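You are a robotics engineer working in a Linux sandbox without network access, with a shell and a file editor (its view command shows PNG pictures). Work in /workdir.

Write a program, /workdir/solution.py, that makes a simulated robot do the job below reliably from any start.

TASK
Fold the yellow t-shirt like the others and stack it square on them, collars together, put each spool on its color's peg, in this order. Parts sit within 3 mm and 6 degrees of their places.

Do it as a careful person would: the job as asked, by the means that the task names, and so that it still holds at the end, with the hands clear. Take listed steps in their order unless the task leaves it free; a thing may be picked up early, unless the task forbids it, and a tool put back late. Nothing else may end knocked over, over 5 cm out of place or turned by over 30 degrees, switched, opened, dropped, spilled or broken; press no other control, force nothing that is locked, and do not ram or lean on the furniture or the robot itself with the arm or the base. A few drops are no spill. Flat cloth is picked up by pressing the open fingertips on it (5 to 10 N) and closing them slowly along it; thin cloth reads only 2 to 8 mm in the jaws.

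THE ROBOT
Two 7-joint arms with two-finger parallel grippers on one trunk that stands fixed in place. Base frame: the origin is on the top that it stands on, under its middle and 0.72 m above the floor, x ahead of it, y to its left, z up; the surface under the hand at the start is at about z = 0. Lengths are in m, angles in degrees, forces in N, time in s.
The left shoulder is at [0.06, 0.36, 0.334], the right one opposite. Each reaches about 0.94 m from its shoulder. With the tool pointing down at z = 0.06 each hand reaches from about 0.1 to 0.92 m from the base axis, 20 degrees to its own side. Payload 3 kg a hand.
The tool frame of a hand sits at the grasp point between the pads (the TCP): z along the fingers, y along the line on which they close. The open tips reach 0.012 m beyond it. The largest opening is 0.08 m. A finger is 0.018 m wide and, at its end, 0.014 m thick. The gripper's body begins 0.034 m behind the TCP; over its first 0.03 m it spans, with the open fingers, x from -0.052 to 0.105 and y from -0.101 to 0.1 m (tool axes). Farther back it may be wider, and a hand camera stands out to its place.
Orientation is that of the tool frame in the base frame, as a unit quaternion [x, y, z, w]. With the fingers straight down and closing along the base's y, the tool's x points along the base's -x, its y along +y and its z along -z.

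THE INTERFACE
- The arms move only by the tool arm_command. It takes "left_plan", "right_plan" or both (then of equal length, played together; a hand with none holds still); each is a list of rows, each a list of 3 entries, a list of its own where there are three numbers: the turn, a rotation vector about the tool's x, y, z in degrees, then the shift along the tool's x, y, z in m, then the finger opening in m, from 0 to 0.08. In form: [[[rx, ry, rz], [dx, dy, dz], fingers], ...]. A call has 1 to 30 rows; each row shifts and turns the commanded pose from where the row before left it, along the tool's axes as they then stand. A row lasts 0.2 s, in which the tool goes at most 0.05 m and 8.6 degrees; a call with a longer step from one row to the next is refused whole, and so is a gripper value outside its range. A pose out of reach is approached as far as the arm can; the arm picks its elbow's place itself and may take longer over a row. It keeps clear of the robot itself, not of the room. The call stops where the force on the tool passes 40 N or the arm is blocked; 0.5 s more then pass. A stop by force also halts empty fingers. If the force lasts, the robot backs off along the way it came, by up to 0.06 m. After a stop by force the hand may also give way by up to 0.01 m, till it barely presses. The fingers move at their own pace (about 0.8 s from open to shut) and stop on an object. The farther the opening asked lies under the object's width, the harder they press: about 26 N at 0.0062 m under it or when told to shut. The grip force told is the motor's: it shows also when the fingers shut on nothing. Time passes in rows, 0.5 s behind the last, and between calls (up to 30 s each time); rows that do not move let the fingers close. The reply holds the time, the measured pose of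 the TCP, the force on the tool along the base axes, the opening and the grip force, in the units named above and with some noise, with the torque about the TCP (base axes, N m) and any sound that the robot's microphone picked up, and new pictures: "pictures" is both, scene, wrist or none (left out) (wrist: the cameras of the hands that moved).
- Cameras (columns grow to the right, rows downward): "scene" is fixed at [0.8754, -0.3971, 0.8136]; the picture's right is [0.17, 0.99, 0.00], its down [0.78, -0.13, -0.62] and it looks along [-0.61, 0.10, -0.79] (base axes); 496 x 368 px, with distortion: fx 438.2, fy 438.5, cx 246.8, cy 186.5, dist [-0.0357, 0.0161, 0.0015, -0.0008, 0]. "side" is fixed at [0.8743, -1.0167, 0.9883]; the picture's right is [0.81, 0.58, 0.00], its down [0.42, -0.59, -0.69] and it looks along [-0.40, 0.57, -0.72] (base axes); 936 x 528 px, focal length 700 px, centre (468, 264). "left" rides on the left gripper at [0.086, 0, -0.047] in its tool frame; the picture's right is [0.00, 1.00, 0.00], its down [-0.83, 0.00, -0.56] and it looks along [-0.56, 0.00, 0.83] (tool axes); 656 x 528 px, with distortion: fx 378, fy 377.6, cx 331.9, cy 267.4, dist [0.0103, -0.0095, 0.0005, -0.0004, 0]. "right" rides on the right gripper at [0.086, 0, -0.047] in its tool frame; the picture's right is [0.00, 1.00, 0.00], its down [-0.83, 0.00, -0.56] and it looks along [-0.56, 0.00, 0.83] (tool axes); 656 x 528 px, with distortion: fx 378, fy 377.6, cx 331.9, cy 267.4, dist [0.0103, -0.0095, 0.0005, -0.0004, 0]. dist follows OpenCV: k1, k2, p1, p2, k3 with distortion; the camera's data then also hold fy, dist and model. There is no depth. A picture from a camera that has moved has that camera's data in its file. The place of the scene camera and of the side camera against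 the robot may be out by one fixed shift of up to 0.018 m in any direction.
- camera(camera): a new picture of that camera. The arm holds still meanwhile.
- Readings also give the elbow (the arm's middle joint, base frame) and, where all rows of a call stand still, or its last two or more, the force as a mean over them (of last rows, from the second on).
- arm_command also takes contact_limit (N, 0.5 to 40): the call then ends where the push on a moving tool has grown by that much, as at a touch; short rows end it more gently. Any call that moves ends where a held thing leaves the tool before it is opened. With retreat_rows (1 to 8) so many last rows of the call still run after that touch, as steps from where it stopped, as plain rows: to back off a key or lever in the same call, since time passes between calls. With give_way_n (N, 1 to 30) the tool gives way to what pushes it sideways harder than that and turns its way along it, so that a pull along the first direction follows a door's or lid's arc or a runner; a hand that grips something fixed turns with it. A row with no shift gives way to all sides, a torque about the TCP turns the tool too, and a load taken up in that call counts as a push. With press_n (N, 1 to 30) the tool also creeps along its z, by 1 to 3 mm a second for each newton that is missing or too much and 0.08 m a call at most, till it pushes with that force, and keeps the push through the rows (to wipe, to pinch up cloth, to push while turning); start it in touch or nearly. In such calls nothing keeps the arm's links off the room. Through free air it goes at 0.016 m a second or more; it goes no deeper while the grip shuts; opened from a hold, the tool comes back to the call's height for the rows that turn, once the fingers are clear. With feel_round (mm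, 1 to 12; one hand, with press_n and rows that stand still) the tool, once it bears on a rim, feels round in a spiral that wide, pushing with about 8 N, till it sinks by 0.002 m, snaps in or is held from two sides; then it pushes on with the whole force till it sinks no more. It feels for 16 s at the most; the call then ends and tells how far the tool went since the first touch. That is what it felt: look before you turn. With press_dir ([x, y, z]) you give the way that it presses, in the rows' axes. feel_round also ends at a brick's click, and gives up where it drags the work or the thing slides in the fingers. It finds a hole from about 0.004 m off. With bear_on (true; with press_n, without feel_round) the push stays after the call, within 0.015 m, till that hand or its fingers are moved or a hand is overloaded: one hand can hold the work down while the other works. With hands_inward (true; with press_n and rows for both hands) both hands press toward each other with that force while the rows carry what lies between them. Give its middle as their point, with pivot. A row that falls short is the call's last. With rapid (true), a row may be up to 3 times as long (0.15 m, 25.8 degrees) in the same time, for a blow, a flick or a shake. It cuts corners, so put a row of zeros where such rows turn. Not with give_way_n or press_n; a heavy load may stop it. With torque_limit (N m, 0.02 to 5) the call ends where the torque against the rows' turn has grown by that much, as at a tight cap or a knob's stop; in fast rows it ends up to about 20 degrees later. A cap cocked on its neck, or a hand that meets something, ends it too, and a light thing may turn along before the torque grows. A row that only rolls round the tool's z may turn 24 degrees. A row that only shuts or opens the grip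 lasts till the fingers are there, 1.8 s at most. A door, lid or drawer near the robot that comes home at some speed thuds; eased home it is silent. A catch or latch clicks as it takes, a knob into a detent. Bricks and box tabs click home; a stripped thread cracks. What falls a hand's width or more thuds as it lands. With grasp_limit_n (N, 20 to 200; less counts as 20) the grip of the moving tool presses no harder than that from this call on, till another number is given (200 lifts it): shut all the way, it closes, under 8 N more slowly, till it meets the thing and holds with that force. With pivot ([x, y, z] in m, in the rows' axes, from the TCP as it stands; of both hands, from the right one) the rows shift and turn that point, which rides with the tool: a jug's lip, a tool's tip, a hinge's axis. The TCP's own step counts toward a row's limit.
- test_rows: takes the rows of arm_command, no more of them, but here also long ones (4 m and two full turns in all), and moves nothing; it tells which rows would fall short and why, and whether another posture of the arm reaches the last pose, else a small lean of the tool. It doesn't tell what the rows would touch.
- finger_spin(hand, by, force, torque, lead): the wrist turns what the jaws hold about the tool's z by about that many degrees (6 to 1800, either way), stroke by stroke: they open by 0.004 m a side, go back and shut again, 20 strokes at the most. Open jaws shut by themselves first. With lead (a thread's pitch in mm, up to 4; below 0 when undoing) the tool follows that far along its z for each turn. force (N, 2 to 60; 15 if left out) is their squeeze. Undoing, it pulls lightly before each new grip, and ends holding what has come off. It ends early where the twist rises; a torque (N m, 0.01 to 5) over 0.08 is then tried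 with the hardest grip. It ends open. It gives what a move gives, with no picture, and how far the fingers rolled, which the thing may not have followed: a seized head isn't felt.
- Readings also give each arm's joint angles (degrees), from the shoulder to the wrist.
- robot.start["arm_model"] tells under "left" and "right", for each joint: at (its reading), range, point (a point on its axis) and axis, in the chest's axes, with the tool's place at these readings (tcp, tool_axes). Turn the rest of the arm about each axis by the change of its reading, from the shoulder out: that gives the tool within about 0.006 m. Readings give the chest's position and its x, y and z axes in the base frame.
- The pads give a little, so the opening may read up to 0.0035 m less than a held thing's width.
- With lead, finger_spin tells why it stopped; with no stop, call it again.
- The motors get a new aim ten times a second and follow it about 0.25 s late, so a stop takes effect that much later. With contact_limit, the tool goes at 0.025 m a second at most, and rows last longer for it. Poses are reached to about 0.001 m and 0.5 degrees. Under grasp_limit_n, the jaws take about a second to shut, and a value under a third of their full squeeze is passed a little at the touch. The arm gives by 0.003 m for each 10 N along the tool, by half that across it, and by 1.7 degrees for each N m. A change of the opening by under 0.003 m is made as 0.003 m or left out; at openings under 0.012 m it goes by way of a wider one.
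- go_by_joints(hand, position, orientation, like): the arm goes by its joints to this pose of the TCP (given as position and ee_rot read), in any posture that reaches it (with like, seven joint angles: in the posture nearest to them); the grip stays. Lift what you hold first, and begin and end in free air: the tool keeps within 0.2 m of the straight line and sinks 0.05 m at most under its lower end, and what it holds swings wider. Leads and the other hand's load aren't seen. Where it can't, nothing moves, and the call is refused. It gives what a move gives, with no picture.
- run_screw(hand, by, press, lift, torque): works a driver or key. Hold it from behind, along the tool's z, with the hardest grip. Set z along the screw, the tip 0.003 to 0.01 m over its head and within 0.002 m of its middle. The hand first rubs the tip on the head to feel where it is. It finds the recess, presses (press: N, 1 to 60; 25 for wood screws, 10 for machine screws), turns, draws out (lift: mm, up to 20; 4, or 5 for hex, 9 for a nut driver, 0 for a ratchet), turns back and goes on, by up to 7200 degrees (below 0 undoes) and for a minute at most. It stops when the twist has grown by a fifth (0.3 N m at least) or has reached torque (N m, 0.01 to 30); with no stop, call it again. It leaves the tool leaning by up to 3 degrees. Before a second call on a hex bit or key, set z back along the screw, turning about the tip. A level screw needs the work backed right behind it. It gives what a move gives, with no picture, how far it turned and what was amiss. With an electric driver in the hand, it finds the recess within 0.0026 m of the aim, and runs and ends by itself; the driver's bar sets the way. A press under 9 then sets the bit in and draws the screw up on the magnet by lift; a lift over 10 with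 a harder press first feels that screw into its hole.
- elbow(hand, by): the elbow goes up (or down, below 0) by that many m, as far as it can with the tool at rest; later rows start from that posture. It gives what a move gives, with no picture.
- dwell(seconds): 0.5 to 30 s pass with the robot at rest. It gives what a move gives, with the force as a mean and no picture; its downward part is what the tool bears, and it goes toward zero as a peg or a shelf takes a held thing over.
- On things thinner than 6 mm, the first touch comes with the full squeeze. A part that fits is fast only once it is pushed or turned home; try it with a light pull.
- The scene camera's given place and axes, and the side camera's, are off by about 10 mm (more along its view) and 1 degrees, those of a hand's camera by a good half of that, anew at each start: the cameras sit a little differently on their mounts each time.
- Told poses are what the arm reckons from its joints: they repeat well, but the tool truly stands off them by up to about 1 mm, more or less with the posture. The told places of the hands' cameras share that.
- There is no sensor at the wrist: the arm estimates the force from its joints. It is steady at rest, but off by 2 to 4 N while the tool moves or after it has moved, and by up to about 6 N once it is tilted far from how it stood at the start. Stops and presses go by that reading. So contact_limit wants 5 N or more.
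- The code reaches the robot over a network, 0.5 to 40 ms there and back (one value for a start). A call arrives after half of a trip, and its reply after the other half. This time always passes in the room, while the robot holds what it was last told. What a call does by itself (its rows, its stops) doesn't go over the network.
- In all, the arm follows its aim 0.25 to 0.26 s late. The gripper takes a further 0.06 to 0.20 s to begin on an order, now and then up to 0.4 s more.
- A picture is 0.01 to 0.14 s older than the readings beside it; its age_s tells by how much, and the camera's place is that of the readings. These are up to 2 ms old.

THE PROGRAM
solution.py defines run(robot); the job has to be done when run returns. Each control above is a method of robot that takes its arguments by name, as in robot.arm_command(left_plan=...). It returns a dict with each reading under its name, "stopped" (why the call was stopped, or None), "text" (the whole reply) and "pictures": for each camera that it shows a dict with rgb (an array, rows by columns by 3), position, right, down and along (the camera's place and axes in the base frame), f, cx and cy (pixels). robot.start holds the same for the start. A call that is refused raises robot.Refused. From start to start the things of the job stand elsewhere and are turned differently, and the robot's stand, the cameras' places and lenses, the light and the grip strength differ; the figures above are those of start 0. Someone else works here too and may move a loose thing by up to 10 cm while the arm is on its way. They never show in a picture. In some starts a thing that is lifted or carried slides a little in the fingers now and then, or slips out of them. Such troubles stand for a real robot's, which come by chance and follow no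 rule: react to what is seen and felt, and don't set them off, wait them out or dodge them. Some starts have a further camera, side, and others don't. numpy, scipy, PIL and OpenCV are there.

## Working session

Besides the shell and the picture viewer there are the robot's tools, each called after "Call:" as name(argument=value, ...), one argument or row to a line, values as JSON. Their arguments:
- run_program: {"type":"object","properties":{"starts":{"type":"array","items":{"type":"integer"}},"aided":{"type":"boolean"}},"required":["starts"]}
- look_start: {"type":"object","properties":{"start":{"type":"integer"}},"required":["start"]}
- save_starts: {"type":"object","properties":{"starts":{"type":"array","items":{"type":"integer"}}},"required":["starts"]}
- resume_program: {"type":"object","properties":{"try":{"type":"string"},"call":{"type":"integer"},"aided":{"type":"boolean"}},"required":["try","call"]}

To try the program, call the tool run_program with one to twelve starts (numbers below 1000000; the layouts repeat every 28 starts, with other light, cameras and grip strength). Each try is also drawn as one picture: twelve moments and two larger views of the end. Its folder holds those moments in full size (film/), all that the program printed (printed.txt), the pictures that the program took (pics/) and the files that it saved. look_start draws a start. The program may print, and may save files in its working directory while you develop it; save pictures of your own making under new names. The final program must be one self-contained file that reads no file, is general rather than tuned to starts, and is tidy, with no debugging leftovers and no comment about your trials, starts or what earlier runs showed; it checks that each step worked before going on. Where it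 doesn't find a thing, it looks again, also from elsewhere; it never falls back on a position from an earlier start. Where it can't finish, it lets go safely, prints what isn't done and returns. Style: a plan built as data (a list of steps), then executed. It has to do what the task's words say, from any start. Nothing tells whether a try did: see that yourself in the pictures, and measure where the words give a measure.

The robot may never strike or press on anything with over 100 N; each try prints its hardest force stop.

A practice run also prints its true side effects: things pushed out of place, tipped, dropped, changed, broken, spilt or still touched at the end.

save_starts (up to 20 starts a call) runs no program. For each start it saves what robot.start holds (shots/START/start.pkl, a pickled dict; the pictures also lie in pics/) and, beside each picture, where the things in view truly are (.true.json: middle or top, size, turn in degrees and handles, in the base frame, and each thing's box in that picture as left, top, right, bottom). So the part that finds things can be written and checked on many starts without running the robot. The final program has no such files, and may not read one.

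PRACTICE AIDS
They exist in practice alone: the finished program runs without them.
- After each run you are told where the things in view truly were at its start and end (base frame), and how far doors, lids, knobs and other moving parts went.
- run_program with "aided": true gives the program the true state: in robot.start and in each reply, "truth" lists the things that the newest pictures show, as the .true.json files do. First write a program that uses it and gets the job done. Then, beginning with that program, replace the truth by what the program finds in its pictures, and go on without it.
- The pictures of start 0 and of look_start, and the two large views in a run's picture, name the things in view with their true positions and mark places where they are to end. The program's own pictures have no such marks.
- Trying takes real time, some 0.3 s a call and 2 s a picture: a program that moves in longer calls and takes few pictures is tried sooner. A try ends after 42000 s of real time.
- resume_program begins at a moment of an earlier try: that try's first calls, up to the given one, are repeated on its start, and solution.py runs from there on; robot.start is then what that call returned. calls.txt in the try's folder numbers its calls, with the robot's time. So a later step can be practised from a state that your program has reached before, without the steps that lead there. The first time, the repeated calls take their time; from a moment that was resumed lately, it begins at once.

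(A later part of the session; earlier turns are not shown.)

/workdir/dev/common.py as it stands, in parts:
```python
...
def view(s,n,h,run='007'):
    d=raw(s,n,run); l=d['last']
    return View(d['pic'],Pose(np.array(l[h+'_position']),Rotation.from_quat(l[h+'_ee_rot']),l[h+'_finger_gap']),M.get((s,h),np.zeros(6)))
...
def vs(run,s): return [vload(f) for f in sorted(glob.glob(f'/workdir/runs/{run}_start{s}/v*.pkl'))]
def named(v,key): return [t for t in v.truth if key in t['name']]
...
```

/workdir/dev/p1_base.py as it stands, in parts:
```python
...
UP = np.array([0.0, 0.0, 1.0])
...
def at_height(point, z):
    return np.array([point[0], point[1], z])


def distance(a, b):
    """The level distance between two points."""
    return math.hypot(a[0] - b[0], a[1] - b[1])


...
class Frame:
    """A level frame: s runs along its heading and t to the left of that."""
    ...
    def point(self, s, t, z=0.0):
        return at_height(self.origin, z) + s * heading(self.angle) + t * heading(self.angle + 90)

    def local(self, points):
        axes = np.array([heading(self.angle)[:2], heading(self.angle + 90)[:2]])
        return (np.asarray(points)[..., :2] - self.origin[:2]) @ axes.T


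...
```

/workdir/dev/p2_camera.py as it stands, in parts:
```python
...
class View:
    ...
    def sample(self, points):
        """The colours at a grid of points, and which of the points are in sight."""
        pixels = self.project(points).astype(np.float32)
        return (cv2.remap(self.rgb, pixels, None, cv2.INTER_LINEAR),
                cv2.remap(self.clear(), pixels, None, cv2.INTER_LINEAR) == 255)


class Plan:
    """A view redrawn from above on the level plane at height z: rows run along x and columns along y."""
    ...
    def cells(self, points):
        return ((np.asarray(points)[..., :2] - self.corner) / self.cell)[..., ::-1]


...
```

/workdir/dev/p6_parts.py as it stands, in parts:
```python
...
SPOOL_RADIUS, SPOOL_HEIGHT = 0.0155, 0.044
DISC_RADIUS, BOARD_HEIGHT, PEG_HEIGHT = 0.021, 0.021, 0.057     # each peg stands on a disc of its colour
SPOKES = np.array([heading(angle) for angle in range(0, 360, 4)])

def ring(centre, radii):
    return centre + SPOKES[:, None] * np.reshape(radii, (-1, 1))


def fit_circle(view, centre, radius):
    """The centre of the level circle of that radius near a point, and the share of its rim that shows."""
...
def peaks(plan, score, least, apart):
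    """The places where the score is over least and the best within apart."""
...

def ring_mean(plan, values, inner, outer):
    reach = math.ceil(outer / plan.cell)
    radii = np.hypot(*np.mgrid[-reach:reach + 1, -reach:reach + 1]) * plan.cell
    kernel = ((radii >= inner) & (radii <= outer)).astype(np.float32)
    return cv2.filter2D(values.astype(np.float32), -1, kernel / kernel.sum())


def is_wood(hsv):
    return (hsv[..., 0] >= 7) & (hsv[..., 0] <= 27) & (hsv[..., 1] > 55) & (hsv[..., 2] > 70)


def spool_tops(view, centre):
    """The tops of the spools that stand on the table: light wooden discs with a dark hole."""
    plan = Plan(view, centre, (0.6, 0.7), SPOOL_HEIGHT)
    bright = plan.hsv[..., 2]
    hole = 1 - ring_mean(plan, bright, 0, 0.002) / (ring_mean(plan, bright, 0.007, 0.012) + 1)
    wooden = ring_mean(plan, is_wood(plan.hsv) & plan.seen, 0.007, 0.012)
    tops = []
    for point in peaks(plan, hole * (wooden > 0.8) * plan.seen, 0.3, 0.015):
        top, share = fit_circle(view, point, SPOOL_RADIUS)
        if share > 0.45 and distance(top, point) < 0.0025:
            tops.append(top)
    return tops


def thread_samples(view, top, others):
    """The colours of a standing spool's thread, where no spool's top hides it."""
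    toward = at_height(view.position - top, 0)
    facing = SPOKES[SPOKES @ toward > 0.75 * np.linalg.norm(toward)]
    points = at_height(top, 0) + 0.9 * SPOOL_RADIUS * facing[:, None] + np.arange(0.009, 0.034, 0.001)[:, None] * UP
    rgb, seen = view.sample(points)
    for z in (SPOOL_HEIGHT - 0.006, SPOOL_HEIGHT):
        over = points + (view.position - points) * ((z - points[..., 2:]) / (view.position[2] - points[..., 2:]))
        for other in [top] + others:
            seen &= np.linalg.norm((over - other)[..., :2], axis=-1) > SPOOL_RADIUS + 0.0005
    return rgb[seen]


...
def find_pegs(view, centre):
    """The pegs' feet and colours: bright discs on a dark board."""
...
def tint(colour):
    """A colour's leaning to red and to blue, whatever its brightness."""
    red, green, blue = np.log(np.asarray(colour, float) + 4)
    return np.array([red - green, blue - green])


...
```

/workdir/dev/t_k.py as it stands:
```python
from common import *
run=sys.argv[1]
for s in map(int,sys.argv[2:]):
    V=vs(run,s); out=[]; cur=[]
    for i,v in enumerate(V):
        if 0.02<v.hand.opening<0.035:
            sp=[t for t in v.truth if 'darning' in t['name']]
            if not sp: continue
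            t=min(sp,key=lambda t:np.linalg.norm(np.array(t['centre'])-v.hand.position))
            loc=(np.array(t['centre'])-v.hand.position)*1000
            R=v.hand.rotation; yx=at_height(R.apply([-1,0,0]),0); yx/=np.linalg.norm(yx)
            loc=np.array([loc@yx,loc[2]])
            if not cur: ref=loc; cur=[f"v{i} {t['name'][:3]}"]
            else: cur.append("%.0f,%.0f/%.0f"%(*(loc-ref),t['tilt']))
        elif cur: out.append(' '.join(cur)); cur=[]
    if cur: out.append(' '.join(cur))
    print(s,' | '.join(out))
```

```bash
cd /workdir/dev && cat > t_l.py <<'E'
from common import *
def true_pegs(v):
    b=named(v,'board')[0]; f=Frame(np.array(b['centre']),b['yaw'])
    return [f.point(s,t,BOARD_HEIGHT) for s in (-.054,0,.054) for t in (-.033,.033)]
def seatings(run,s):
    V=vs(run,s)
    for i in range(2,len(V)-2):
        if all(0.02<V[j].hand.opening<0.035 for j in (i,i+1,i-1)) and V[i-2].hand.opening>0.04: yield V,i
if __name__=='__main__':
  run=sys.argv[1]
  for s in map(int,sys.argv[2:]):
    for V,i in seatings(run,s):
        a,b=V[i],V[i+1]
        if not named(b,'board'): continue
        t=min(named(b,'darning'),key=lambda t:np.linalg.norm(np.array(t['centre'])-b.hand.position)); c=np.array(t['centre'])
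        p=min(true_pegs(b),key=lambda p:distance(p,c))
        foot,share=fit_circle(a,p,DISC_RADIUS)
        print(s,i,t['name'][:3],p[:2].round(3),'spool-peg',((c-p)[:2]*1000).round(0),'fit-peg',((foot-p)[:2]*1000).round(1),round(share,2),'tcp-spool',((b.hand.position-c)[:2]*1000).round(1))
E
python t_l.py 015 0 1 3 9 11 13 22
```

```text
0 12 whi [ 0.247 -0.486] spool-peg [-0.  1.] fit-peg [0.7 0.6] 1.0 tcp-spool [ 0.4 -0.8]
0 18 gre [ 0.247 -0.54 ] spool-peg [1. 1.] fit-peg [0.8 1. ] 1.0 tcp-spool [-0.3  0.3]
0 24 red [ 0.248 -0.593] spool-peg [-0.  1.] fit-peg [-0.5  0.6] 1.0 tcp-spool [-0.2 -0.7]
0 39 pur [ 0.314 -0.487] spool-peg [-1.  0.] fit-peg [0.2 0.1] 1.0 tcp-spool [ 0.5 -0.2]
1 12 whi [ 0.247 -0.386] spool-peg [-0.  1.] fit-peg [-0.2  0.9] 1.0 tcp-spool [-0.2  0.6]
1 31 gre [ 0.244 -0.441] spool-peg [-0.  0.] fit-peg [-0.1  1.2] 1.0 tcp-spool [-1.   1.1]
1 37 red [ 0.246 -0.495] spool-peg [-1.  0.] fit-peg [-0.6  1.2] 1.0 tcp-spool [0.  1.1]
1 43 pur [ 0.308 -0.385] spool-peg [-0.  1.] fit-peg [0.1 0.9] 1.0 tcp-spool [-0.2  0.3]
1 49 ora [ 0.311 -0.439] spool-peg [-1.  2.] fit-peg [-0.8  1.2] 1.0 tcp-spool [ 0.5 -0.4]
1 55 blu [ 0.313 -0.492] spool-peg [-1. -0.] fit-peg [-1.   0.1] 1.0 tcp-spool [0.  0.2]
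3 12 whi [ 0.247 -0.386] spool-peg [1. 0.] fit-peg [-0.2  1.2] 1.0 tcp-spool [-1.   0.3]
3 35 gre [ 0.245 -0.441] spool-peg [-0.  1.] fit-peg [-0.4  1.3] 1.0 tcp-spool [0.  0.3]
3 41 red [ 0.246 -0.495] spool-peg [1. 1.] fit-peg [-0.   1.3] 1.0 tcp-spool [-1.1  1.2]
3 47 pur [ 0.31  -0.384] spool-peg [-0.  0.] fit-peg [-0.7  1. ] 1.0 tcp-spool [-0.7  0.5]
3 53 ora [ 0.311 -0.438] spool-peg [1. 0.] fit-peg [-0.1  1.2] 1.0 tcp-spool [-0.8  0.9]
3 59 blu [ 0.313 -0.492] spool-peg [0. 0.] fit-peg [-0.6  1.2] 1.0 tcp-spool [-1.1  0.2]
9 12 whi [ 0.247 -0.386] spool-peg [-0.  0.] fit-peg [-1.2  0.2] 1.0 tcp-spool [-0.9  1.1]
9 18 gre [ 0.246 -0.44 ] spool-peg [ 1. -2.] fit-peg [-0.8 -0.7] 1.0 tcp-spool [-1.3  1.5]
9 24 red [ 0.247 -0.498] spool-peg [ 0. -0.] fit-peg [-0.7  0.4] 1.0 tcp-spool [-0.8  1. ]
9 34 ora [ 0.248 -0.494] spool-peg [-0. -1.] fit-peg [-1.5  0.7] 0.54 tcp-spool [-1.3  1.4]
11 17 red [ 0.247 -0.494] spool-peg [-0. -1.] fit-peg [-0.8  0. ] 1.0 tcp-spool [-1.5  0.9]
11 23 gre [ 0.247 -0.44 ] spool-peg [-1. -2.] fit-peg [-1.2 -0.4] 1.0 tcp-spool [-0.4  0.5]
11 29 whi [ 0.247 -0.387] spool-peg [-1. -1.] fit-peg [-1.5 -0.4] 0.7 tcp-spool [-1.1  1.8]
11 48 blu [ 0.311 -0.49 ] spool-peg [ 0. -1.] fit-peg [-0.4  0.3] 0.79 tcp-spool [-0.7  1. ]
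11 54 ora [ 0.308 -0.436] spool-peg [-2.  0.] fit-peg [-1.   0.5] 0.74 tcp-spool [-0.3  0.3]
13 12 red [ 0.247 -0.594] spool-peg [1. 0.] fit-peg [ 0.8 -0.9] 1.0 tcp-spool [-0.4 -0.9]
13 18 gre [ 0.246 -0.539] spool-peg [-0. -1.] fit-peg [ 0.7 -1.5] 1.0 tcp-spool [ 0.2 -0.6]
13 24 whi [ 0.246 -0.486] spool-peg [ 1. -1.] fit-peg [ 1.6 -1. ] 1.0 tcp-spool [ 0.2 -0.3]
13 30 blu [ 0.313 -0.595] spool-peg [-1.  0.] fit-peg [-0.5 -1.4] 1.0 tcp-spool [ 0.5 -1.9]
13 36 ora [ 0.313 -0.541] spool-peg [-0.  0.] fit-peg [-0.  -1.3] 1.0 tcp-spool [ 0.4 -1.5]
22 12 red [ 0.247 -0.494] spool-peg [-0.  0.] fit-peg [ 0.4 -0.6] 1.0 tcp-spool [ 0.1 -1.2]
22 23 gre [ 0.247 -0.44 ] spool-peg [ 1. -2.] fit-peg [ 0.9 -0.8] 1.0 tcp-spool [0.  0.3]
22 29 whi [ 0.248 -0.387] spool-peg [-0.  0.] fit-peg [ 0.2 -0.5] 1.0 tcp-spool [ 0.2 -0.3]
22 35 blu [ 0.316 -0.499] spool-peg [1. 1.] fit-peg [ 0.8 -0.4] 0.97 tcp-spool [ 0. -1.]
22 41 ora [ 0.318 -0.446] spool-peg [0. 2.] fit-peg [-0.2  0. ] 0.97 tcp-spool [ 0.3 -1.2]
```

```bash
cd /workdir/runs && grep -E "v1[2345] " 015_start1/log.txt | cut -c1-170; echo; grep -E -A12 "v26 \{'contact" 015_start0/log.txt | cut -c1-330; echo; grep -E -B2 -A1 "v26 \{'contact" 015_start0/log.txt | cut -c1-170; for s in 0 2 9 11 13 22 25; do grep -h -B1 "contact_limit': 6} stop" 015_start$s/log.txt | cut -c1-30,100-400; done
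```

```text
t=52.4 v12 {} None | r [ 0.5399 -0.3129  0.1119] F=[-1.7 -0.5  0.1] gap=0.0304 g=24
t=54.8 v12 {} None | r [ 0.2639 -0.4063  0.113 ] F=[-0.5 -0.2 -0.1] gap=0.0304 g=24
t=57.3 v13 {} None | r [ 0.2469 -0.3846  0.1016] F=[ 0.6 -0.8  0. ] gap=0.0304 g=24
t=60.9 v14 {'contact_limit': 6} stopped in row 2 (right hand): the force on the tool changed by as much as was asked; the commanded pose now lies on the row's line, as fa
t=63.7 v15 {} None | r [ 0.2431 -0.3873  0.1193] F=[-2.  -1.1 -2.2] gap=0.0399 g=0

t=97.9 v26 {'contact_limit': 6} stopped in row 1 (right hand): the force on the tool changed by as much as was asked; the commanded pose now lies on the row's line, as far along as the tool got | r [ 0.2478 -0.593   0.0914] F=[-0.1  1.  -0.4] gap=0.0302 g=26
clock: 97.9
left_position: [0.45, 0.2999, 0.2997]
left_ee_rot: [0.0, 0.985, -0.001, -0.174]
left_ft_force: [-0.1, -0.3, -1.6]
left_ft_torque: [0.11, -0.05, -0.12]
left_finger_gap: 0.08
left_grip_force: 0.1
left_joint angles: [17.4, -12.5, -9.5, 134.7, 1.0, 77.3, 8.1]
left_elbow: [0.075, 0.3701, 0.6599]
right_position: [0.2478, -0.593, 0.0914]
right_ee_rot: [0.408, 0.875, 0.109, -0.235]
right_ft_force: [-0.1, 1.0, -0.4]

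t=93.5 v24 {} None | r [ 0.2632 -0.6145  0.1125] F=[0.6 2.  1.1] gap=0.0302 g=26
t=95.6 v25 {} None | r [ 0.2476 -0.5926  0.0994] F=[-0.1  0.7  0.9] gap=0.0302 g=26
t=97.9 v26 {'contact_limit': 6} stopped in row 1 (right hand): the force on the tool changed by as much as was asked; the commanded pose now lies on the row's line, as fa
clock: 97.9
t=53.4 v13 {} None | r [ 0.247
t=57.0 v14 {'contact_limit': 6much as was asked; the commanded pose now lies on the row's line, as far along as the tool got | r [ 0.248  -0.4857  0.0582] F=[ 1.2 -0.4  1.2] gap=0.0302 g=26
--
t=74.0 v19 {} None | r [ 0.247
t=77.5 v20 {'contact_limit': 6much as was asked; the commanded pose now lies on the row's line, as far along as the tool got | r [ 0.2479 -0.5382  0.0583] F=[-1.2 -0.8  1.5] gap=0.0310 g=26
--
t=95.6 v25 {} None | r [ 0.247
t=97.9 v26 {'contact_limit': 6much as was asked; the commanded pose now lies on the row's line, as far along as the tool got | r [ 0.2478 -0.593   0.0914] F=[-0.1  1.  -0.4] gap=0.0302 g=26
--
t=163.6 v40 {} None | r [ 0.31
t=165.8 v41 {'contact_limit':  much as was asked; the commanded pose now lies on the row's line, as far along as the tool got | r [ 0.3146 -0.4875  0.0919] F=[ 1.1 -0.6 -1.1] gap=0.0306 g=26
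t=53.7 v13 {} None | r [ 0.246
t=57.2 v14 {'contact_limit': 6much as was asked; the commanded pose now lies on the row's line, as far along as the tool got | r [ 0.2462 -0.4355  0.0587] F=[ 1.5 -0.4  1. ] gap=0.0311 g=28
--
t=89.5 v24 {} None | r [ 0.246
t=93.1 v25 {'contact_limit': 6much as was asked; the commanded pose now lies on the row's line, as far along as the tool got | r [ 0.2472 -0.4903  0.0588] F=[2.1 1.  1.3] gap=0.0307 g=27
--
t=110.8 v30 {} None | r [ 0.24
t=114.4 v31 {'contact_limit':  much as was asked; the commanded pose now lies on the row's line, as far along as the tool got | r [ 0.2466 -0.5445  0.0585] F=[ 0.6 -0.2 -0.1] gap=0.0304 g=27
--
t=132.5 v36 {} None | r [ 0.31
t=136.1 v37 {'contact_limit':  much as was asked; the commanded pose now lies on the row's line, as far along as the tool got | r [ 0.3117 -0.4348  0.0594] F=[2.1 0.4 0.5] gap=0.0311 g=27
--
t=152.6 v42 {} None | r [ 0.31
t=156.2 v43 {'contact_limit':  much as was asked; the commanded pose now lies on the row's line, as far along as the tool got | r [ 0.3117 -0.4889  0.0595] F=[1.  1.  0.6] gap=0.0307 g=27
--
t=172.9 v48 {} None | r [ 0.31
t=175.2 v49 {'contact_limit':  much as was asked; the commanded pose now lies on the row's line, as far along as the tool got | r [ 0.313  -0.5441  0.092 ] F=[1.5 0.7 0.8] gap=0.0311 g=27
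t=57.3 v13 {} None | r [ 0.246
t=60.9 v14 {'contact_limit': 6much as was asked; the commanded pose now lies on the row's line, as far along as the tool got | r [ 0.2444 -0.3861  0.0587] F=[ 1.8 -0.6 -1.5] gap=0.0304 g=25
--
t=78.3 v19 {} None | r [ 0.245
t=82.0 v20 {'contact_limit': 6much as was asked; the commanded pose now lies on the row's line, as far along as the tool got | r [ 0.2448 -0.4411  0.0583] F=[ 2.8 -0.9  1.5] gap=0.0310 g=25
--
t=100.0 v25 {} None | r [ 0.24
t=102.3 v26 {'contact_limit':  much as was asked; the commanded pose now lies on the row's line, as far along as the tool got | r [ 0.2454 -0.4967  0.0929] F=[ 2.7  0.  -1.5] gap=0.0307 g=26
--
t=152.3 v35 {} None | r [ 0.24
t=154.2 v36 {'contact_limit':  much as was asked; the commanded pose now lies on the row's line, as far along as the tool got | r [ 0.2469 -0.4937  0.102 ] F=[ 3.7 -0.4  3. ] gap=0.0300 g=25
t=70.9 v18 {} None | r [ 0.245
t=74.5 v19 {'contact_limit': 6much as was asked; the commanded pose now lies on the row's line, as far along as the tool got | r [ 0.2459 -0.4943  0.0584] F=[ 0.1 -0.9  0.9] gap=0.0309 g=19
--
t=91.0 v24 {} None | r [ 0.245
t=94.5 v25 {'contact_limit': 6much as was asked; the commanded pose now lies on the row's line, as far along as the tool got | r [ 0.2464 -0.4407  0.0595] F=[ 0.7 -0.8  0.3] gap=0.0307 g=20
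--
t=112.1 v30 {} None | r [ 0.24
t=114.3 v31 {'contact_limit':  much as was asked; the commanded pose now lies on the row's line, as far along as the tool got | r [ 0.2449 -0.3862  0.092 ] F=[ 1.7 -1.1  0.4] gap=0.0307 g=19
--
t=183.7 v49 {} None | r [ 0.31
t=187.3 v50 {'contact_limit':  much as was asked; the commanded pose now lies on the row's line, as far along as the tool got | r [ 0.3097 -0.4898  0.0572] F=[ 0.2 -0.3  1.7] gap=0.0300 g=20
--
t=203.5 v55 {} None | r [ 0.30
t=207.0 v56 {'contact_limit':  much as was asked; the commanded pose now lies on the row's line, as far along as the tool got | r [ 0.3076 -0.4354  0.0582] F=[-0.3 -0.2  0.5] gap=0.0302 g=20
t=55.9 v13 {} None | r [ 0.247
t=58.2 v14 {'contact_limit': 6much as was asked; the commanded pose now lies on the row's line, as far along as the tool got | r [ 0.2477 -0.5951  0.0913] F=[ 0.   0.7 -1.3] gap=0.0305 g=43
--
t=84.9 v19 {} None | r [ 0.246
t=88.5 v20 {'contact_limit': 6much as was asked; the commanded pose now lies on the row's line, as far along as the tool got | r [ 0.2466 -0.5411  0.0577] F=[ 1.2 -1.1  1.3] gap=0.0310 g=43
--
t=105.7 v25 {} None | r [ 0.24
t=109.3 v26 {'contact_limit':  much as was asked; the commanded pose now lies on the row's line, as far along as the tool got | r [ 0.2476 -0.4874  0.0584] F=[-0.8  1.   1.4] gap=0.0310 g=43
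--
t=126.1 v31 {} None | r [ 0.31
t=129.7 v32 {'contact_limit':  much as was asked; the commanded pose now lies on the row's line, as far along as the tool got | r [ 0.3133 -0.5968  0.0588] F=[ 2. -1.  1.] gap=0.0300 g=43
--
t=147.0 v37 {} None | r [ 0.31
t=149.3 v38 {'contact_limit':  much as was asked; the commanded pose now lies on the row's line, as far along as the tool got | r [ 0.3134 -0.5429  0.0911] F=[ 1.2 -0.7  0.2] gap=0.0302 g=44
t=57.1 v13 {} None | r [ 0.246
t=60.6 v14 {'contact_limit': 6much as was asked; the commanded pose now lies on the row's line, as far along as the tool got | r [ 0.2483 -0.4948  0.0587] F=[-1.   0.5  1.5] gap=0.0303 g=37
--
t=95.1 v24 {} None | r [ 0.247
t=98.7 v25 {'contact_limit': 6much as was asked; the commanded pose now lies on the row's line, as far along as the tool got | r [ 0.2483 -0.4408  0.0593] F=[-0.4  0.3  2. ] gap=0.0307 g=37
--
t=116.2 v30 {} None | r [ 0.24
t=118.5 v31 {'contact_limit':  much as was asked; the commanded pose now lies on the row's line, as far along as the tool got | r [ 0.2483 -0.3875  0.0926] F=[ 0.3 -0.8  0.9] gap=0.0311 g=37
--
t=155.6 v36 {} None | r [ 0.31
t=159.1 v37 {'contact_limit':  much as was asked; the commanded pose now lies on the row's line, as far along as the tool got | r [ 0.3178 -0.5     0.0592] F=[-0.6  0.8  2.1] gap=0.0307 g=37
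--
t=175.8 v42 {} None | r [ 0.31
t=179.4 v43 {'contact_limit':  much as was asked; the commanded pose now lies on the row's line, as far along as the tool got | r [ 0.3175 -0.4465  0.0589] F=[0.4 0.5 2.8] gap=0.0303 g=36
t=55.6 v13 {} None | r [ 0.247
t=59.2 v14 {'contact_limit': 6much as was asked; the commanded pose now lies on the row's line, as far along as the tool got | r [ 0.2476 -0.4851  0.0586] F=[ 1.1 -0.6  1.3] gap=0.0305 g=36
--
t=75.8 v19 {} None | r [ 0.247
t=79.3 v20 {'contact_limit': 6much as was asked; the commanded pose now lies on the row's line, as far along as the tool got | r [ 0.2475 -0.5391  0.059 ] F=[ 0.2 -0.7  1.7] gap=0.0300 g=36
--
t=96.5 v25 {} None | r [ 0.247
t=100.0 v26 {'contact_limit':  much as was asked; the commanded pose now lies on the row's line, as far along as the tool got | r [ 0.2477 -0.5925  0.0598] F=[ 0.8 -2.   0.3] gap=0.0307 g=36
--
t=116.9 v31 {} None | r [ 0.31
t=119.1 v32 {'contact_limit':  much as was asked; the commanded pose now lies on the row's line, as far along as the tool got | r [ 0.3146 -0.4854  0.0921] F=[ 0.3 -1.5  0.4] gap=0.0310 g=36
--
t=270.4 v71 {} None | r [ 0.31
t=273.9 v72 {'contact_limit':  much as was asked; the commanded pose now lies on the row's line, as far along as the tool got | r [ 0.3134 -0.594   0.0581] F=[0.8 0.7 0.9] gap=0.0302 g=36
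```

```bash
cd /workdir/dev && python - <<'E'
from common import *
ims=[]
for s,i in ((1,12),(0,24),(13,36)):
    V=vs('015',s)
    ims.append(np.hstack([V[j].rgb[120:528,130:530] for j in range(i,i+4)]))
cv2.imwrite('../pics/a.png',np.vstack(ims)[...,::-1])
E
```

```text
(no output)
```

View /workdir/pics/a.png

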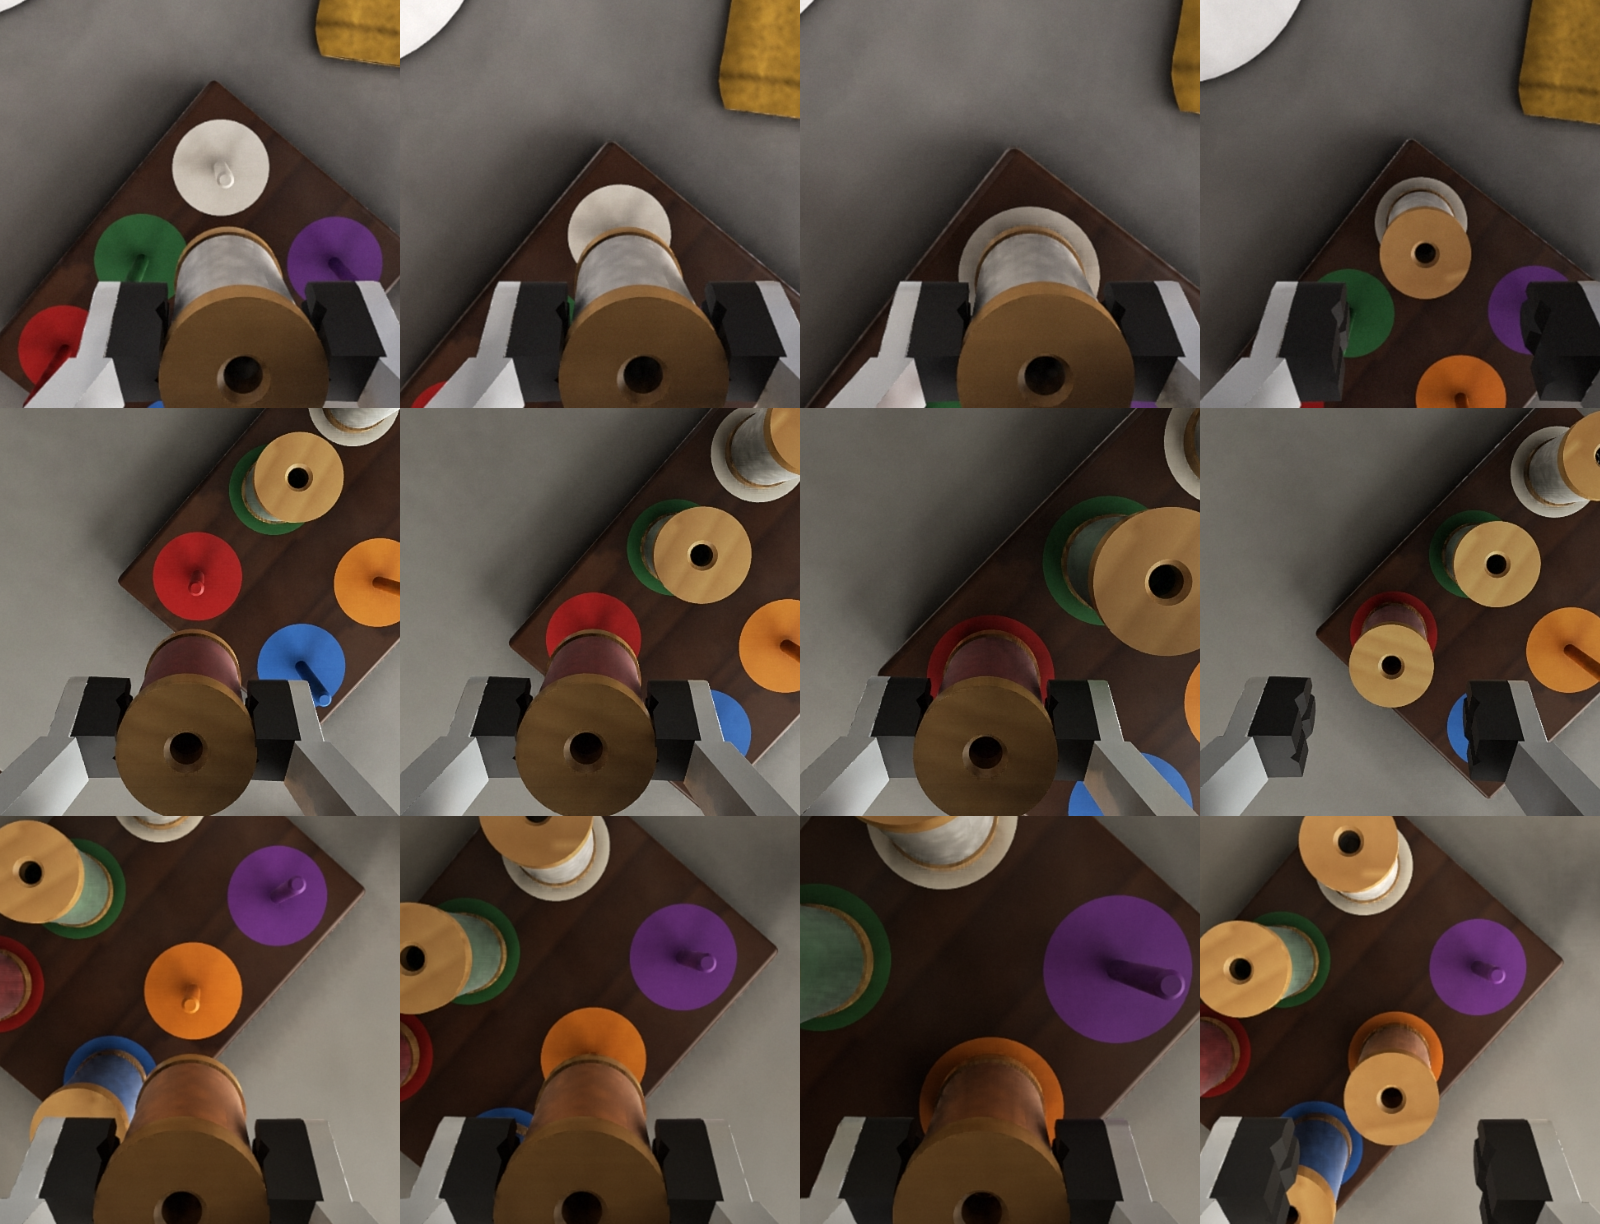

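```bash
cd /workdir/dev && for s in 5 25; do grep -B3 "held thing left" ../runs/015_start$s/log.txt | grep "^t=" | sed 's/stopped in \(row [0-9]*\).*|/\1 |/' | cut -c1-130; done; python - <<'E'
from common import *
ims=[]
for s,i,name in ((5,35,'blue dar'),(25,51,'orange dar')):
    V=vs('015',s)
    for j in range(i,i+5): print(s,j,V[j].clock,[(t['centre'],t['tilt'],t['yaw']) for t in named(V[j],name)])
    ims.append(np.hstack([cv2.resize(V[j].rgb,None,fx=.8,fy=.8,interpolation=cv2.INTER_AREA) for j in (i+1,i+2,i+3)]))
cv2.imwrite('../pics/a.png',np.vstack(ims)[...,::-1])
E
```

```text
t=131.9 v35 {'contact_limit': 10} None | r [ 0.3984 -0.3251  0.0377] F=[1.6 2.  0.1] gap=0.0430 g=0
t=133.2 v35 {} None | r [ 0.3971 -0.3249  0.0375] F=[ 1.7  1.9 -0.3] gap=0.0305 g=20
t=135.3 v36 {} None | r [ 0.398  -0.325   0.1127] F=[ 0.6  0.4 -0.5] gap=0.0305 g=21
t=137.1 v36 {} row 6 | r [ 0.3302 -0.5148  0.1133] F=[0.6 1.4 1.8] gap=0.0000 g=17
t=201.1 v51 {'contact_limit': 10} None | r [ 0.3538 -0.4172  0.0374] F=[-0.2  0.   1.8] gap=0.0439 g=0
t=202.6 v51 {} None | r [ 0.3539 -0.4171  0.0374] F=[-0.1  0.3  1.9] gap=0.0307 g=36
t=204.8 v52 {} None | r [ 0.3536 -0.4167  0.1121] F=[ 0.5  0.3 -1.1] gap=0.0307 g=36
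t=206.2 v52 {} row 5 | r [ 0.33   -0.5586  0.1135] F=[1.6 0.6 0.8] gap=0.0000 g=28
5 35 134.2 [([0.397, -0.325, 0.022], 0, 61.0)]
5 36 138.1 [([0.425, -0.563, 0.016], 90, 107.0)]
5 37 141.9 [([0.43, -0.579, 0.016], 90, 107.0)]
5 38 144.9 [([0.43, -0.579, 0.016], 90, 107.0)]
5 39 148.3 [([0.43, -0.579, 0.016], 90, 107.0)]
25 51 203.6 [([0.354, -0.417, 0.022], 0, 76.0)]
25 52 207.2 [([0.568, -0.514, 0.016], 90, 19.0)]
25 53 211.0 [([0.892, -0.756, -0.704], 90, 56.0)]
25 54 213.7 [([0.892, -0.756, -0.704], 90, 56.0)]
25 55 217.0 [([0.892, -0.756, -0.704], 90, 56.0)]
```

View /workdir/pics/a.png

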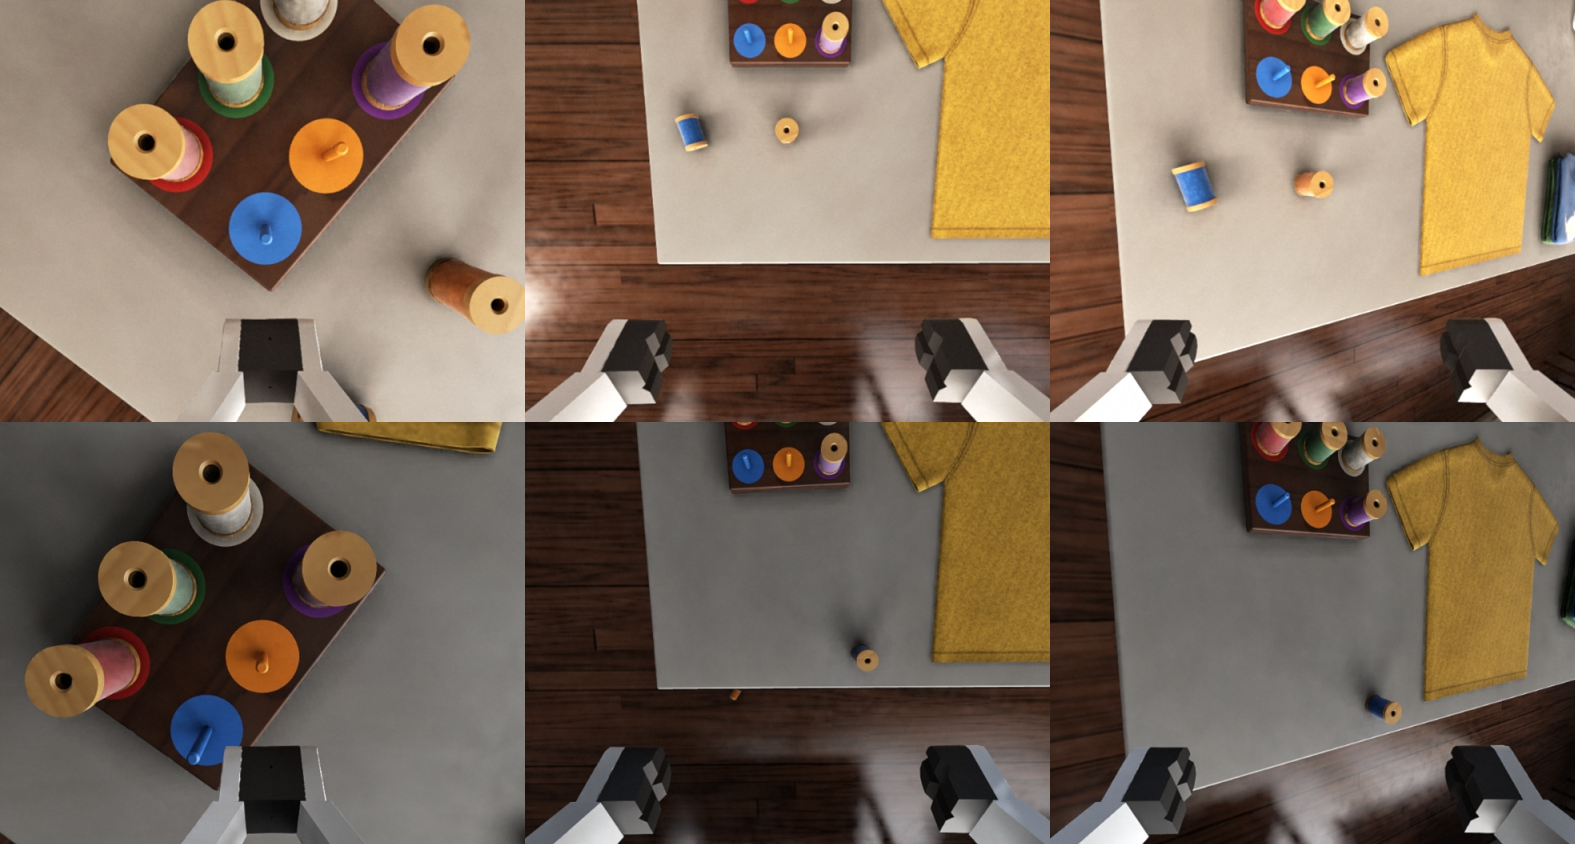

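```bash
cd /workdir/dev
python - <<'E'
from common import *
def tints(rgb):
    l=np.log(np.asarray(rgb,float)+4); return l[...,[0,2]]-l[...,[1]]
np.set_printoptions(precision=2,suppress=True,linewidth=200)
for s in (0,1,2,3,5,7,9,11,13,18,22,25):
    V=vs('015',s); pegs=find_pegs(V[6],np.array([.28,-.48,0]))
    white=min((tint(p.colour) for p in pegs),key=np.linalg.norm)
    pred={p.name:white+0.4*(tint(p.colour)-white) for p in pegs}
    sp=named(V[7],'darning'); tops=[at_height(t['centre'],SPOOL_HEIGHT) for t in sp]
    line=[]
    for t,top in zip(sp,tops):
        th=np.concatenate([thread_samples(v,top,tops) for v in V[7:10]]); n=t['name'].split()[0]
        if not len(th): line.append(n+' none'); continue
        x=tint(np.median(th,0)); d={k:np.linalg.norm(x-p) for k,p in pred.items()}
        o=min((k for k in d if k!=n),key=d.get)
        line.append('%s %.2f/%s%.2f'%(n[:2],d[n],o[:2],d[o]))
    w=np.median([np.median(V[7].sample(ring(top,[.009,.012]))[0],axis=(0,1)) for top in tops],0)
    b=np.mean([p.foot for p in pegs],0)
    bd=np.median(V[7].sample(ring(b+[0,.027,0],[.003,.006]))[0],axis=(0,1)); fl=np.median(V[7].sample(ring(np.array([.68,-.5,0]),[.01,.02]))[0],axis=(0,1))
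    print(s,' '.join(line),'| wood',w,tint(w)-white,'board',bd,'floor',fl)
E
```

```text
0 re 0.13/pu0.61 gr 0.03/wh0.35 wh 0.06/gr0.37 bl 0.16/wh0.49 or 0.22/re0.47 pu 0.04/re0.48 | wood [186.5 147.5  85. ] [ 0.22 -0.48] board [54. 34. 25.] floor [55. 32. 21.]
1 re 0.10/pu0.43 gr 0.02/wh0.33 wh 0.05/gr0.38 bl 0.14/wh0.41 or 0.23/re0.38 pu 0.13/re0.57 | wood [162.  116.5  70. ] [ 0.27 -0.42] board [47. 30. 25.] floor [51. 31. 23.]
2 re 0.05/pu0.54 gr 0.04/wh0.31 wh 0.10/or0.36 bl 0.23/pu0.53 or 0.18/re0.38 pu 0.06/wh0.53 | wood [175.25 130.25  76.25] [ 0.27 -0.44] board [46. 30. 23.] floor [76. 55. 46.]
3 re 0.16/pu0.64 gr 0.18/wh0.22 wh 0.02/gr0.38 bl 0.18/wh0.53 or 0.18/re0.39 pu 0.07/re0.47 | wood [173.5  125.25  73.  ] [ 0.26 -0.43] board [43.5 27.  20.5] floor [84. 59. 48.]
5 re 0.26/pu0.70 gr 0.14/wh0.30 wh 0.17/or0.30 bl 0.19/wh0.27 or 0.34/re0.43 pu 0.14/re0.34 | wood [233.5  186.25 107.  ] [ 0.22 -0.49] board [76. 47. 35.] floor [92.  54.5 37. ]
7 re 0.13/pu0.63 gr 0.02/wh0.37 wh 0.02/gr0.38 bl 0.26/pu0.40 or 0.23/re0.44 pu 0.05/wh0.46 | wood [154.25 108.    60.  ] [ 0.27 -0.45] board [40. 24. 18.] floor [35. 20. 13.]
9 re 0.16/pu0.65 gr 0.02/wh0.39 wh 0.01/gr0.38 bl 0.20/wh0.39 or 0.24/re0.49 pu 0.05/wh0.47 | wood [166.5 118.5  66. ] [ 0.26 -0.44] board [42. 26. 18.] floor [36. 21. 15.]
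11 re 0.09/or0.53 gr 0.07/wh0.38 wh 0.04/gr0.35 bl 0.15/wh0.45 or 0.35/re0.55 pu 0.16/wh0.31 | wood [211.5 160.5  87. ] [ 0.24 -0.47] board [65. 42. 30.] floor [71. 42. 27.]
13 re 0.12/pu0.61 gr 0.02/wh0.37 wh 0.06/gr0.36 bl 0.21/wh0.30 or 0.29/re0.48 pu 0.12/wh0.36 | wood [195.5 143.   81. ] [ 0.26 -0.44] board [55. 35. 25.] floor [86. 58. 44.]
18 re 0.11/or0.56 gr 0.10/wh0.39 wh 0.04/gr0.34 bl 0.13/wh0.42 or 0.30/re0.48 pu 0.05/wh0.40 | wood [195.75 153.5   92.5 ] [ 0.23 -0.45] board [54. 35. 27.] floor [115.  87.  75.]
22 re 0.07/or0.52 gr 0.04/wh0.36 wh 0.03/gr0.35 bl 0.17/wh0.50 or 0.23/re0.51 pu 0.10/re0.48 | wood [194.5 136.   75.5] [ 0.25 -0.45] board [53. 33. 24.] floor [99. 63. 46.]
25 re 0.05/or0.58 gr 0.12/wh0.29 wh 0.02/gr0.38 bl 0.22/pu0.47 or 0.20/re0.41 pu 0.05/wh0.53 | wood [138.   101.    58.25] [ 0.27 -0.45] board [31. 20. 15.] floor [52. 34. 27.]
```

```bash
cd /workdir/dev && python - <<'E'
s=open('p6_parts.py').read()
a=s.index('def spool_tops'); b=s.index('def thread_samples')
s=s[:a]+'''def spool_tops(view, centre, floor, size=(0.6, 1.0)):
    """The tops of the spools that stand at that height: light wooden discs with a dark hole."""
    plan = Plan(view, centre, size, floor + SPOOL_HEIGHT)
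    bright = plan.hsv[..., 2]
    hole = 1 - ring_mean(plan, bright, 0, 0.002) / (ring_mean(plan, bright, 0.007, 0.012) + 1)
    wooden = ring_mean(plan, is_wood(plan.hsv) & plan.seen, 0.007, 0.012)
    tops = []
    for point in peaks(plan, hole * (wooden > 0.8) * plan.seen, 0.3, 0.015):
        top, share = fit_circle(view, point, SPOOL_RADIUS)
        if share > 0.45 and distance(top, point) < 0.0025:
            tops.append(top)
    return tops


def seen_at(view, points, z):
    """Where the lines of sight to points cross the level plane at height z."""
    return points + (view.position - points) * ((z - points[..., 2:]) / (view.position[2] - points[..., 2:]))


def thread_samples(view, top, tops):
    """The colours of a standing spool's thread, where no spool's top hides it."""
    toward = at_height(view.position - top, 0)
    facing = SPOKES[SPOKES @ toward > 0.75 * np.linalg.norm(toward)]
    points = top + 0.9 * SPOOL_RADIUS * facing[:, None] - np.arange(0.011, 0.036, 0.001)[:, None] * UP
    rgb, seen = view.sample(points)
    for other, depth in itertools.product(tops, (0, 0.006)):
        seen &= np.linalg.norm(seen_at(view, points, other[2] - depth) - other, axis=-1) > math.hypot(SPOOL_RADIUS + 0.0005, depth)
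    return rgb[seen]


def tint(colour):
    """A colour's leaning to red and to blue, whatever its brightness."""
    levels = np.log(np.asarray(colour, np.float32) + 4)
    return levels[..., [0, 2]] - levels[..., [1]]


def tint_gap(a, b):
    return np.linalg.norm(a - b, axis=-1)


@dataclass
class Spool:
    """A loose spool; if it lies on its side, angle is the heading of its axis."""
    middle: np.ndarray
    angle: float = None

    @property
    def top(self):
        return self.middle + (SPOOL_HEIGHT / 2 if self.angle is None else SPOOL_RADIUS) * UP


def lying_spool(view, centre, size, floor, thread, white, standing):
    """The likeliest spool that lies at that height (thread of a tint between two wooden flanges), and its score."""
    plan = Plan(view, centre, size, floor + 1.8 * SPOOL_RADIUS, cell=0.0015)
    tints = tint(plan.rgb)
    wood = np.exp(-(tint_gap(tints, tint(white) + WOOD_TINT) / 0.25) ** 2)
    wood = (wood * np.clip(plan.hsv[..., 2] / white.max() * 7 - 2.2, 0, 1) * plan.seen).astype(np.float32)
    for top in standing:
        ends = plan.cells(seen_at(view, np.array([top, top - SPOOL_HEIGHT * UP]), plan.z))
        cv2.line(wood, *ends.round().astype(int).tolist(), 0, round(2.6 * SPOOL_RADIUS / plan.cell))
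    wound = np.exp(-(tint_gap(tints, thread) / 0.4) ** 2).astype(np.float32)
    grid = np.moveaxis(np.mgrid[-20:21, -20:21], 0, -1) * plan.cell
    best = (0.0, None)
    for angle in range(-90, 90, 6):
        s, t = np.moveaxis(Frame(np.zeros(2), angle).local(grid), -1, 0)
        flanges = [(np.abs(s - end) < 0.0016) & (np.abs(t) < 0.0135) for end in (-0.02, 0.02)]
        body = (np.abs(s) < 0.015) & (np.abs(t) < 0.01)
        beside = (np.abs(s) < 0.022) & (np.abs(np.abs(t) - 0.019) < 0.002)
        score = (np.minimum(*(local_mean(wood, flange) for flange in flanges))
                 * local_mean(wound, body) * (1 - local_mean(wood, beside)) ** 2)
        _, highest, _, cell = cv2.minMaxLoc(score)
        if highest > best[0]:
            best = highest, Spool(at_height(plan.points(cell), floor + SPOOL_RADIUS), angle)
    return best


@dataclass(eq=False)
class Peg:
    foot: np.ndarray
    colour: np.ndarray
    thread: np.ndarray = None       # the tint of its spool's thread
    filled: bool = False

    @property
    def name(self):
        hue, saturation, _ = cv2.cvtColor(np.uint8([[self.colour]]), cv2.COLOR_RGB2HSV)[0, 0].astype(int)
        hues = {"red": 0, "orange": 15, "yellow": 28, "green": 65, "blue": 108, "purple": 140}
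        return "white" if saturation < 70 else min(hues, key=lambda name: abs((hue - hues[name] + 90) % 180 - 90))


def find_pegs(view, centre):
    """The pegs' feet and colours: bright discs on a dark board."""
    plan = Plan(view, centre, (0.6, 0.6), BOARD_HEIGHT)
    bright = plan.hsv[..., 2]
    step = 1 - ring_mean(plan, bright, DISC_RADIUS + 0.001, DISC_RADIUS + 0.004) / (
        ring_mean(plan, bright, DISC_RADIUS - 0.004, DISC_RADIUS - 0.001) + 1)
    fits = [fit_circle(view, point, DISC_RADIUS) for point in peaks(plan, step * plan.seen, 0.2, DISC_RADIUS)]
    return [Peg(foot, np.median(view.sample(ring(foot, [0.012, 0.015, 0.018]))[0], axis=(0, 1)))
            for foot, share in fits if share > 0.6]


def palest(pegs):
    return min((peg.colour for peg in pegs), key=lambda colour: np.linalg.norm(tint(colour)))
'''
s=s.replace('''def ring_mean(plan, values, inner, outer):
    reach = math.ceil(outer / plan.cell)
    radii = np.hypot(*np.mgrid[-reach:reach + 1, -reach:reach + 1]) * plan.cell
    kernel = ((radii >= inner) & (radii <= outer)).astype(np.float32)
    return cv2.filter2D(values.astype(np.float32), -1, kernel / kernel.sum())
''','''def local_mean(values, region):
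    return cv2.filter2D(values.astype(np.float32), -1, (region / region.sum()).astype(np.float32))


def ring_mean(plan, values, inner, outer):
    reach = math.ceil(outer / plan.cell)
    radii = np.hypot(*np.mgrid[-reach:reach + 1, -reach:reach + 1]) * plan.cell
    return local_mean(values, (radii >= inner) & (radii <= outer))
''')
s=s.replace('''SPOKES = ''','''WOOD_TINT = np.array([0.25, -0.45])                             # of a spool's flanges, against white
SPOKES = ''',1)
open('p6_parts.py','w').write(s)
E
cat > t_m.py <<'E'
from common import *
from t_l import seatings
np.set_printoptions(precision=3,suppress=True,linewidth=200)
V=vs('015',5); pegs=find_pegs(V[6],np.array([.28,-.48,0])); white=palest(pegs)
for v in V[37:44]:
    sp=named(v,'darning'); st=[np.array(t['centre'])+[0,0,.022] for t in sp if t['tilt']<10]
    t0=time.time(); out=[]
    for p in pegs:
        sc,s=lying_spool(v,np.array([.35,-.25,0]),(0.6,1.0),0,tint(white)+0.4*(tint(p.colour)-tint(white)),white,st)
        out.append('%s %.2f'%(p.name[:2],sc)+(' %s %d'%(s.middle[:2],s.angle) if p.name=='blue' and s else ''))
    print(' '.join(out),round((time.time()-t0)/6,2))
# peg tracking in the approach views
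for s in (0,9,11,13,22):
    for V,i in seatings('015',s):
        pg={p.name:p for p in find_pegs(V[6],np.array([.28,-.48,0]))}
        print(s,i,[(f.name[:2],round(distance(f.foot,pg[f.name].foot)*1000),round(float(tint_gap(tint(f.colour),tint(pg[f.name].colour))),2)) for f in find_pegs(V[i],np.array([.28,-.48,0])) if f.name in pg], len(spool_tops(V[i+3],V[i+3].hand.position,BOARD_HEIGHT,(0.06,0.06))) if i+3<len(V) else '')
E
python t_m.py
```

```text
re 0.15 gr 0.10 wh 0.22 bl 0.26 [ 0.432 -0.584] 18 or 0.17 pu 0.07 1.19
re 0.16 gr 0.12 wh 0.22 bl 0.23 [ 0.432 -0.585] 18 or 0.24 pu 0.08 1.13
re 0.18 gr 0.12 wh 0.25 bl 0.28 [ 0.431 -0.582] 18 or 0.19 pu 0.08 1.14
re 0.18 gr 0.10 wh 0.21 bl 0.28 [ 0.432 -0.582] 18 or 0.20 pu 0.07 1.14
re 0.16 gr 0.10 wh 0.22 bl 0.27 [ 0.432 -0.582] 18 or 0.17 pu 0.07 1.13
re 0.16 gr 0.09 wh 0.21 bl 0.27 [ 0.432 -0.582] 18 or 0.17 pu 0.08 1.13
re 0.18 gr 0.10 wh 0.20 bl 0.30 [ 0.432 -0.582] 18 or 0.20 pu 0.07 1.11
0 12 [('wh', 1, 0.01)] 1
0 18 [('gr', 1, 0.01), ('or', 86, 0.73), ('pu', 1, 0.16)] 1
0 24 [('re', 2, 0.05), ('or', 86, 0.71), ('or', 62, 0.62), ('or', 106, 0.6), ('pu', 2, 0.08), ('or', 1, 0.15)] 1
0 39 [('or', 90, 0.6), ('or', 87, 0.63), ('pu', 2, 0.02)] 1
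9 12 [('wh', 1, 0.01)] 1
9 18 [('gr', 1, 0.04), ('or', 89, 0.63), ('pu', 1, 0.31)] 1
9 24 [('or', 86, 0.91), ('re', 3, 0.07), ('or', 103, 0.61), ('or', 62, 0.64), ('pu', 3, 0.19), ('or', 2, 0.23)] 1
9 34 [('or', 83, 1.0), ('or', 84, 0.62), ('or', 56, 0.65), ('or', 101, 0.64), ('or', 3, 0.26), ('pu', 5, 0.27)] 0
11 17 [('re', 1, 0.04), ('gr', 1, 0.04), ('wh', 2, 0.01), ('or', 2, 0.17), ('pu', 2, 0.1)] 1
11 23 [('gr', 1, 0.05), ('wh', 0, 0.0), ('pu', 1, 0.16)] 1
11 29 [('wh', 2, 0.01)] 1
11 48 [('or', 89, 0.6), ('or', 102, 0.57), ('pu', 9, 0.01), ('or', 6, 0.04), ('bl', 5, 0.02)] 1
11 54 [('or', 114, 0.6), ('or', 89, 0.58), ('or', 115, 0.59), ('or', 92, 0.76), ('re', 2, 0.91), ('pu', 9, 0.01), ('or', 6, 0.03)] 1
13 12 [('re', 1, 0.05), ('gr', 1, 0.04), ('wh', 1, 0.01), ('or', 1, 0.2), ('pu', 1, 0.16)] 1
13 18 [('gr', 1, 0.03), ('wh', 0, 0.0), ('pu', 1, 0.2)] 1
13 24 [('wh', 1, 0.02)] 1
13 30 [('or', 107, 0.65), ('or', 86, 0.69), ('bl', 1, 0.01), ('or', 1, 0.01), ('pu', 1, 0.01)] 1
13 36 [('or', 87, 0.65), ('re', 1, 1.09), ('or', 86, 0.83), ('or', 1, 0.03), ('pu', 1, 0.03)] 1
22 12 [('re', 1, 0.04), ('gr', 1, 0.01), ('wh', 1, 0.01), ('or', 1, 0.12), ('pu', 1, 0.13)] 1
22 23 [('gr', 1, 0.01), ('wh', 1, 0.01), ('pu', 1, 0.16)] 1
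22 29 [('wh', 2, 0.02)] 1
22 35 [('or', 99, 0.62), ('or', 75, 0.63), ('or', 80, 0.66), ('bl', 6, 0.04), ('or', 6, 0.01), ('pu', 6, 0.0)] 1
22 41 [('or', 75, 0.6), ('re', 6, 1.05), ('or', 79, 0.66), ('or', 7, 0.07), ('pu', 7, 0.02)] 1
```

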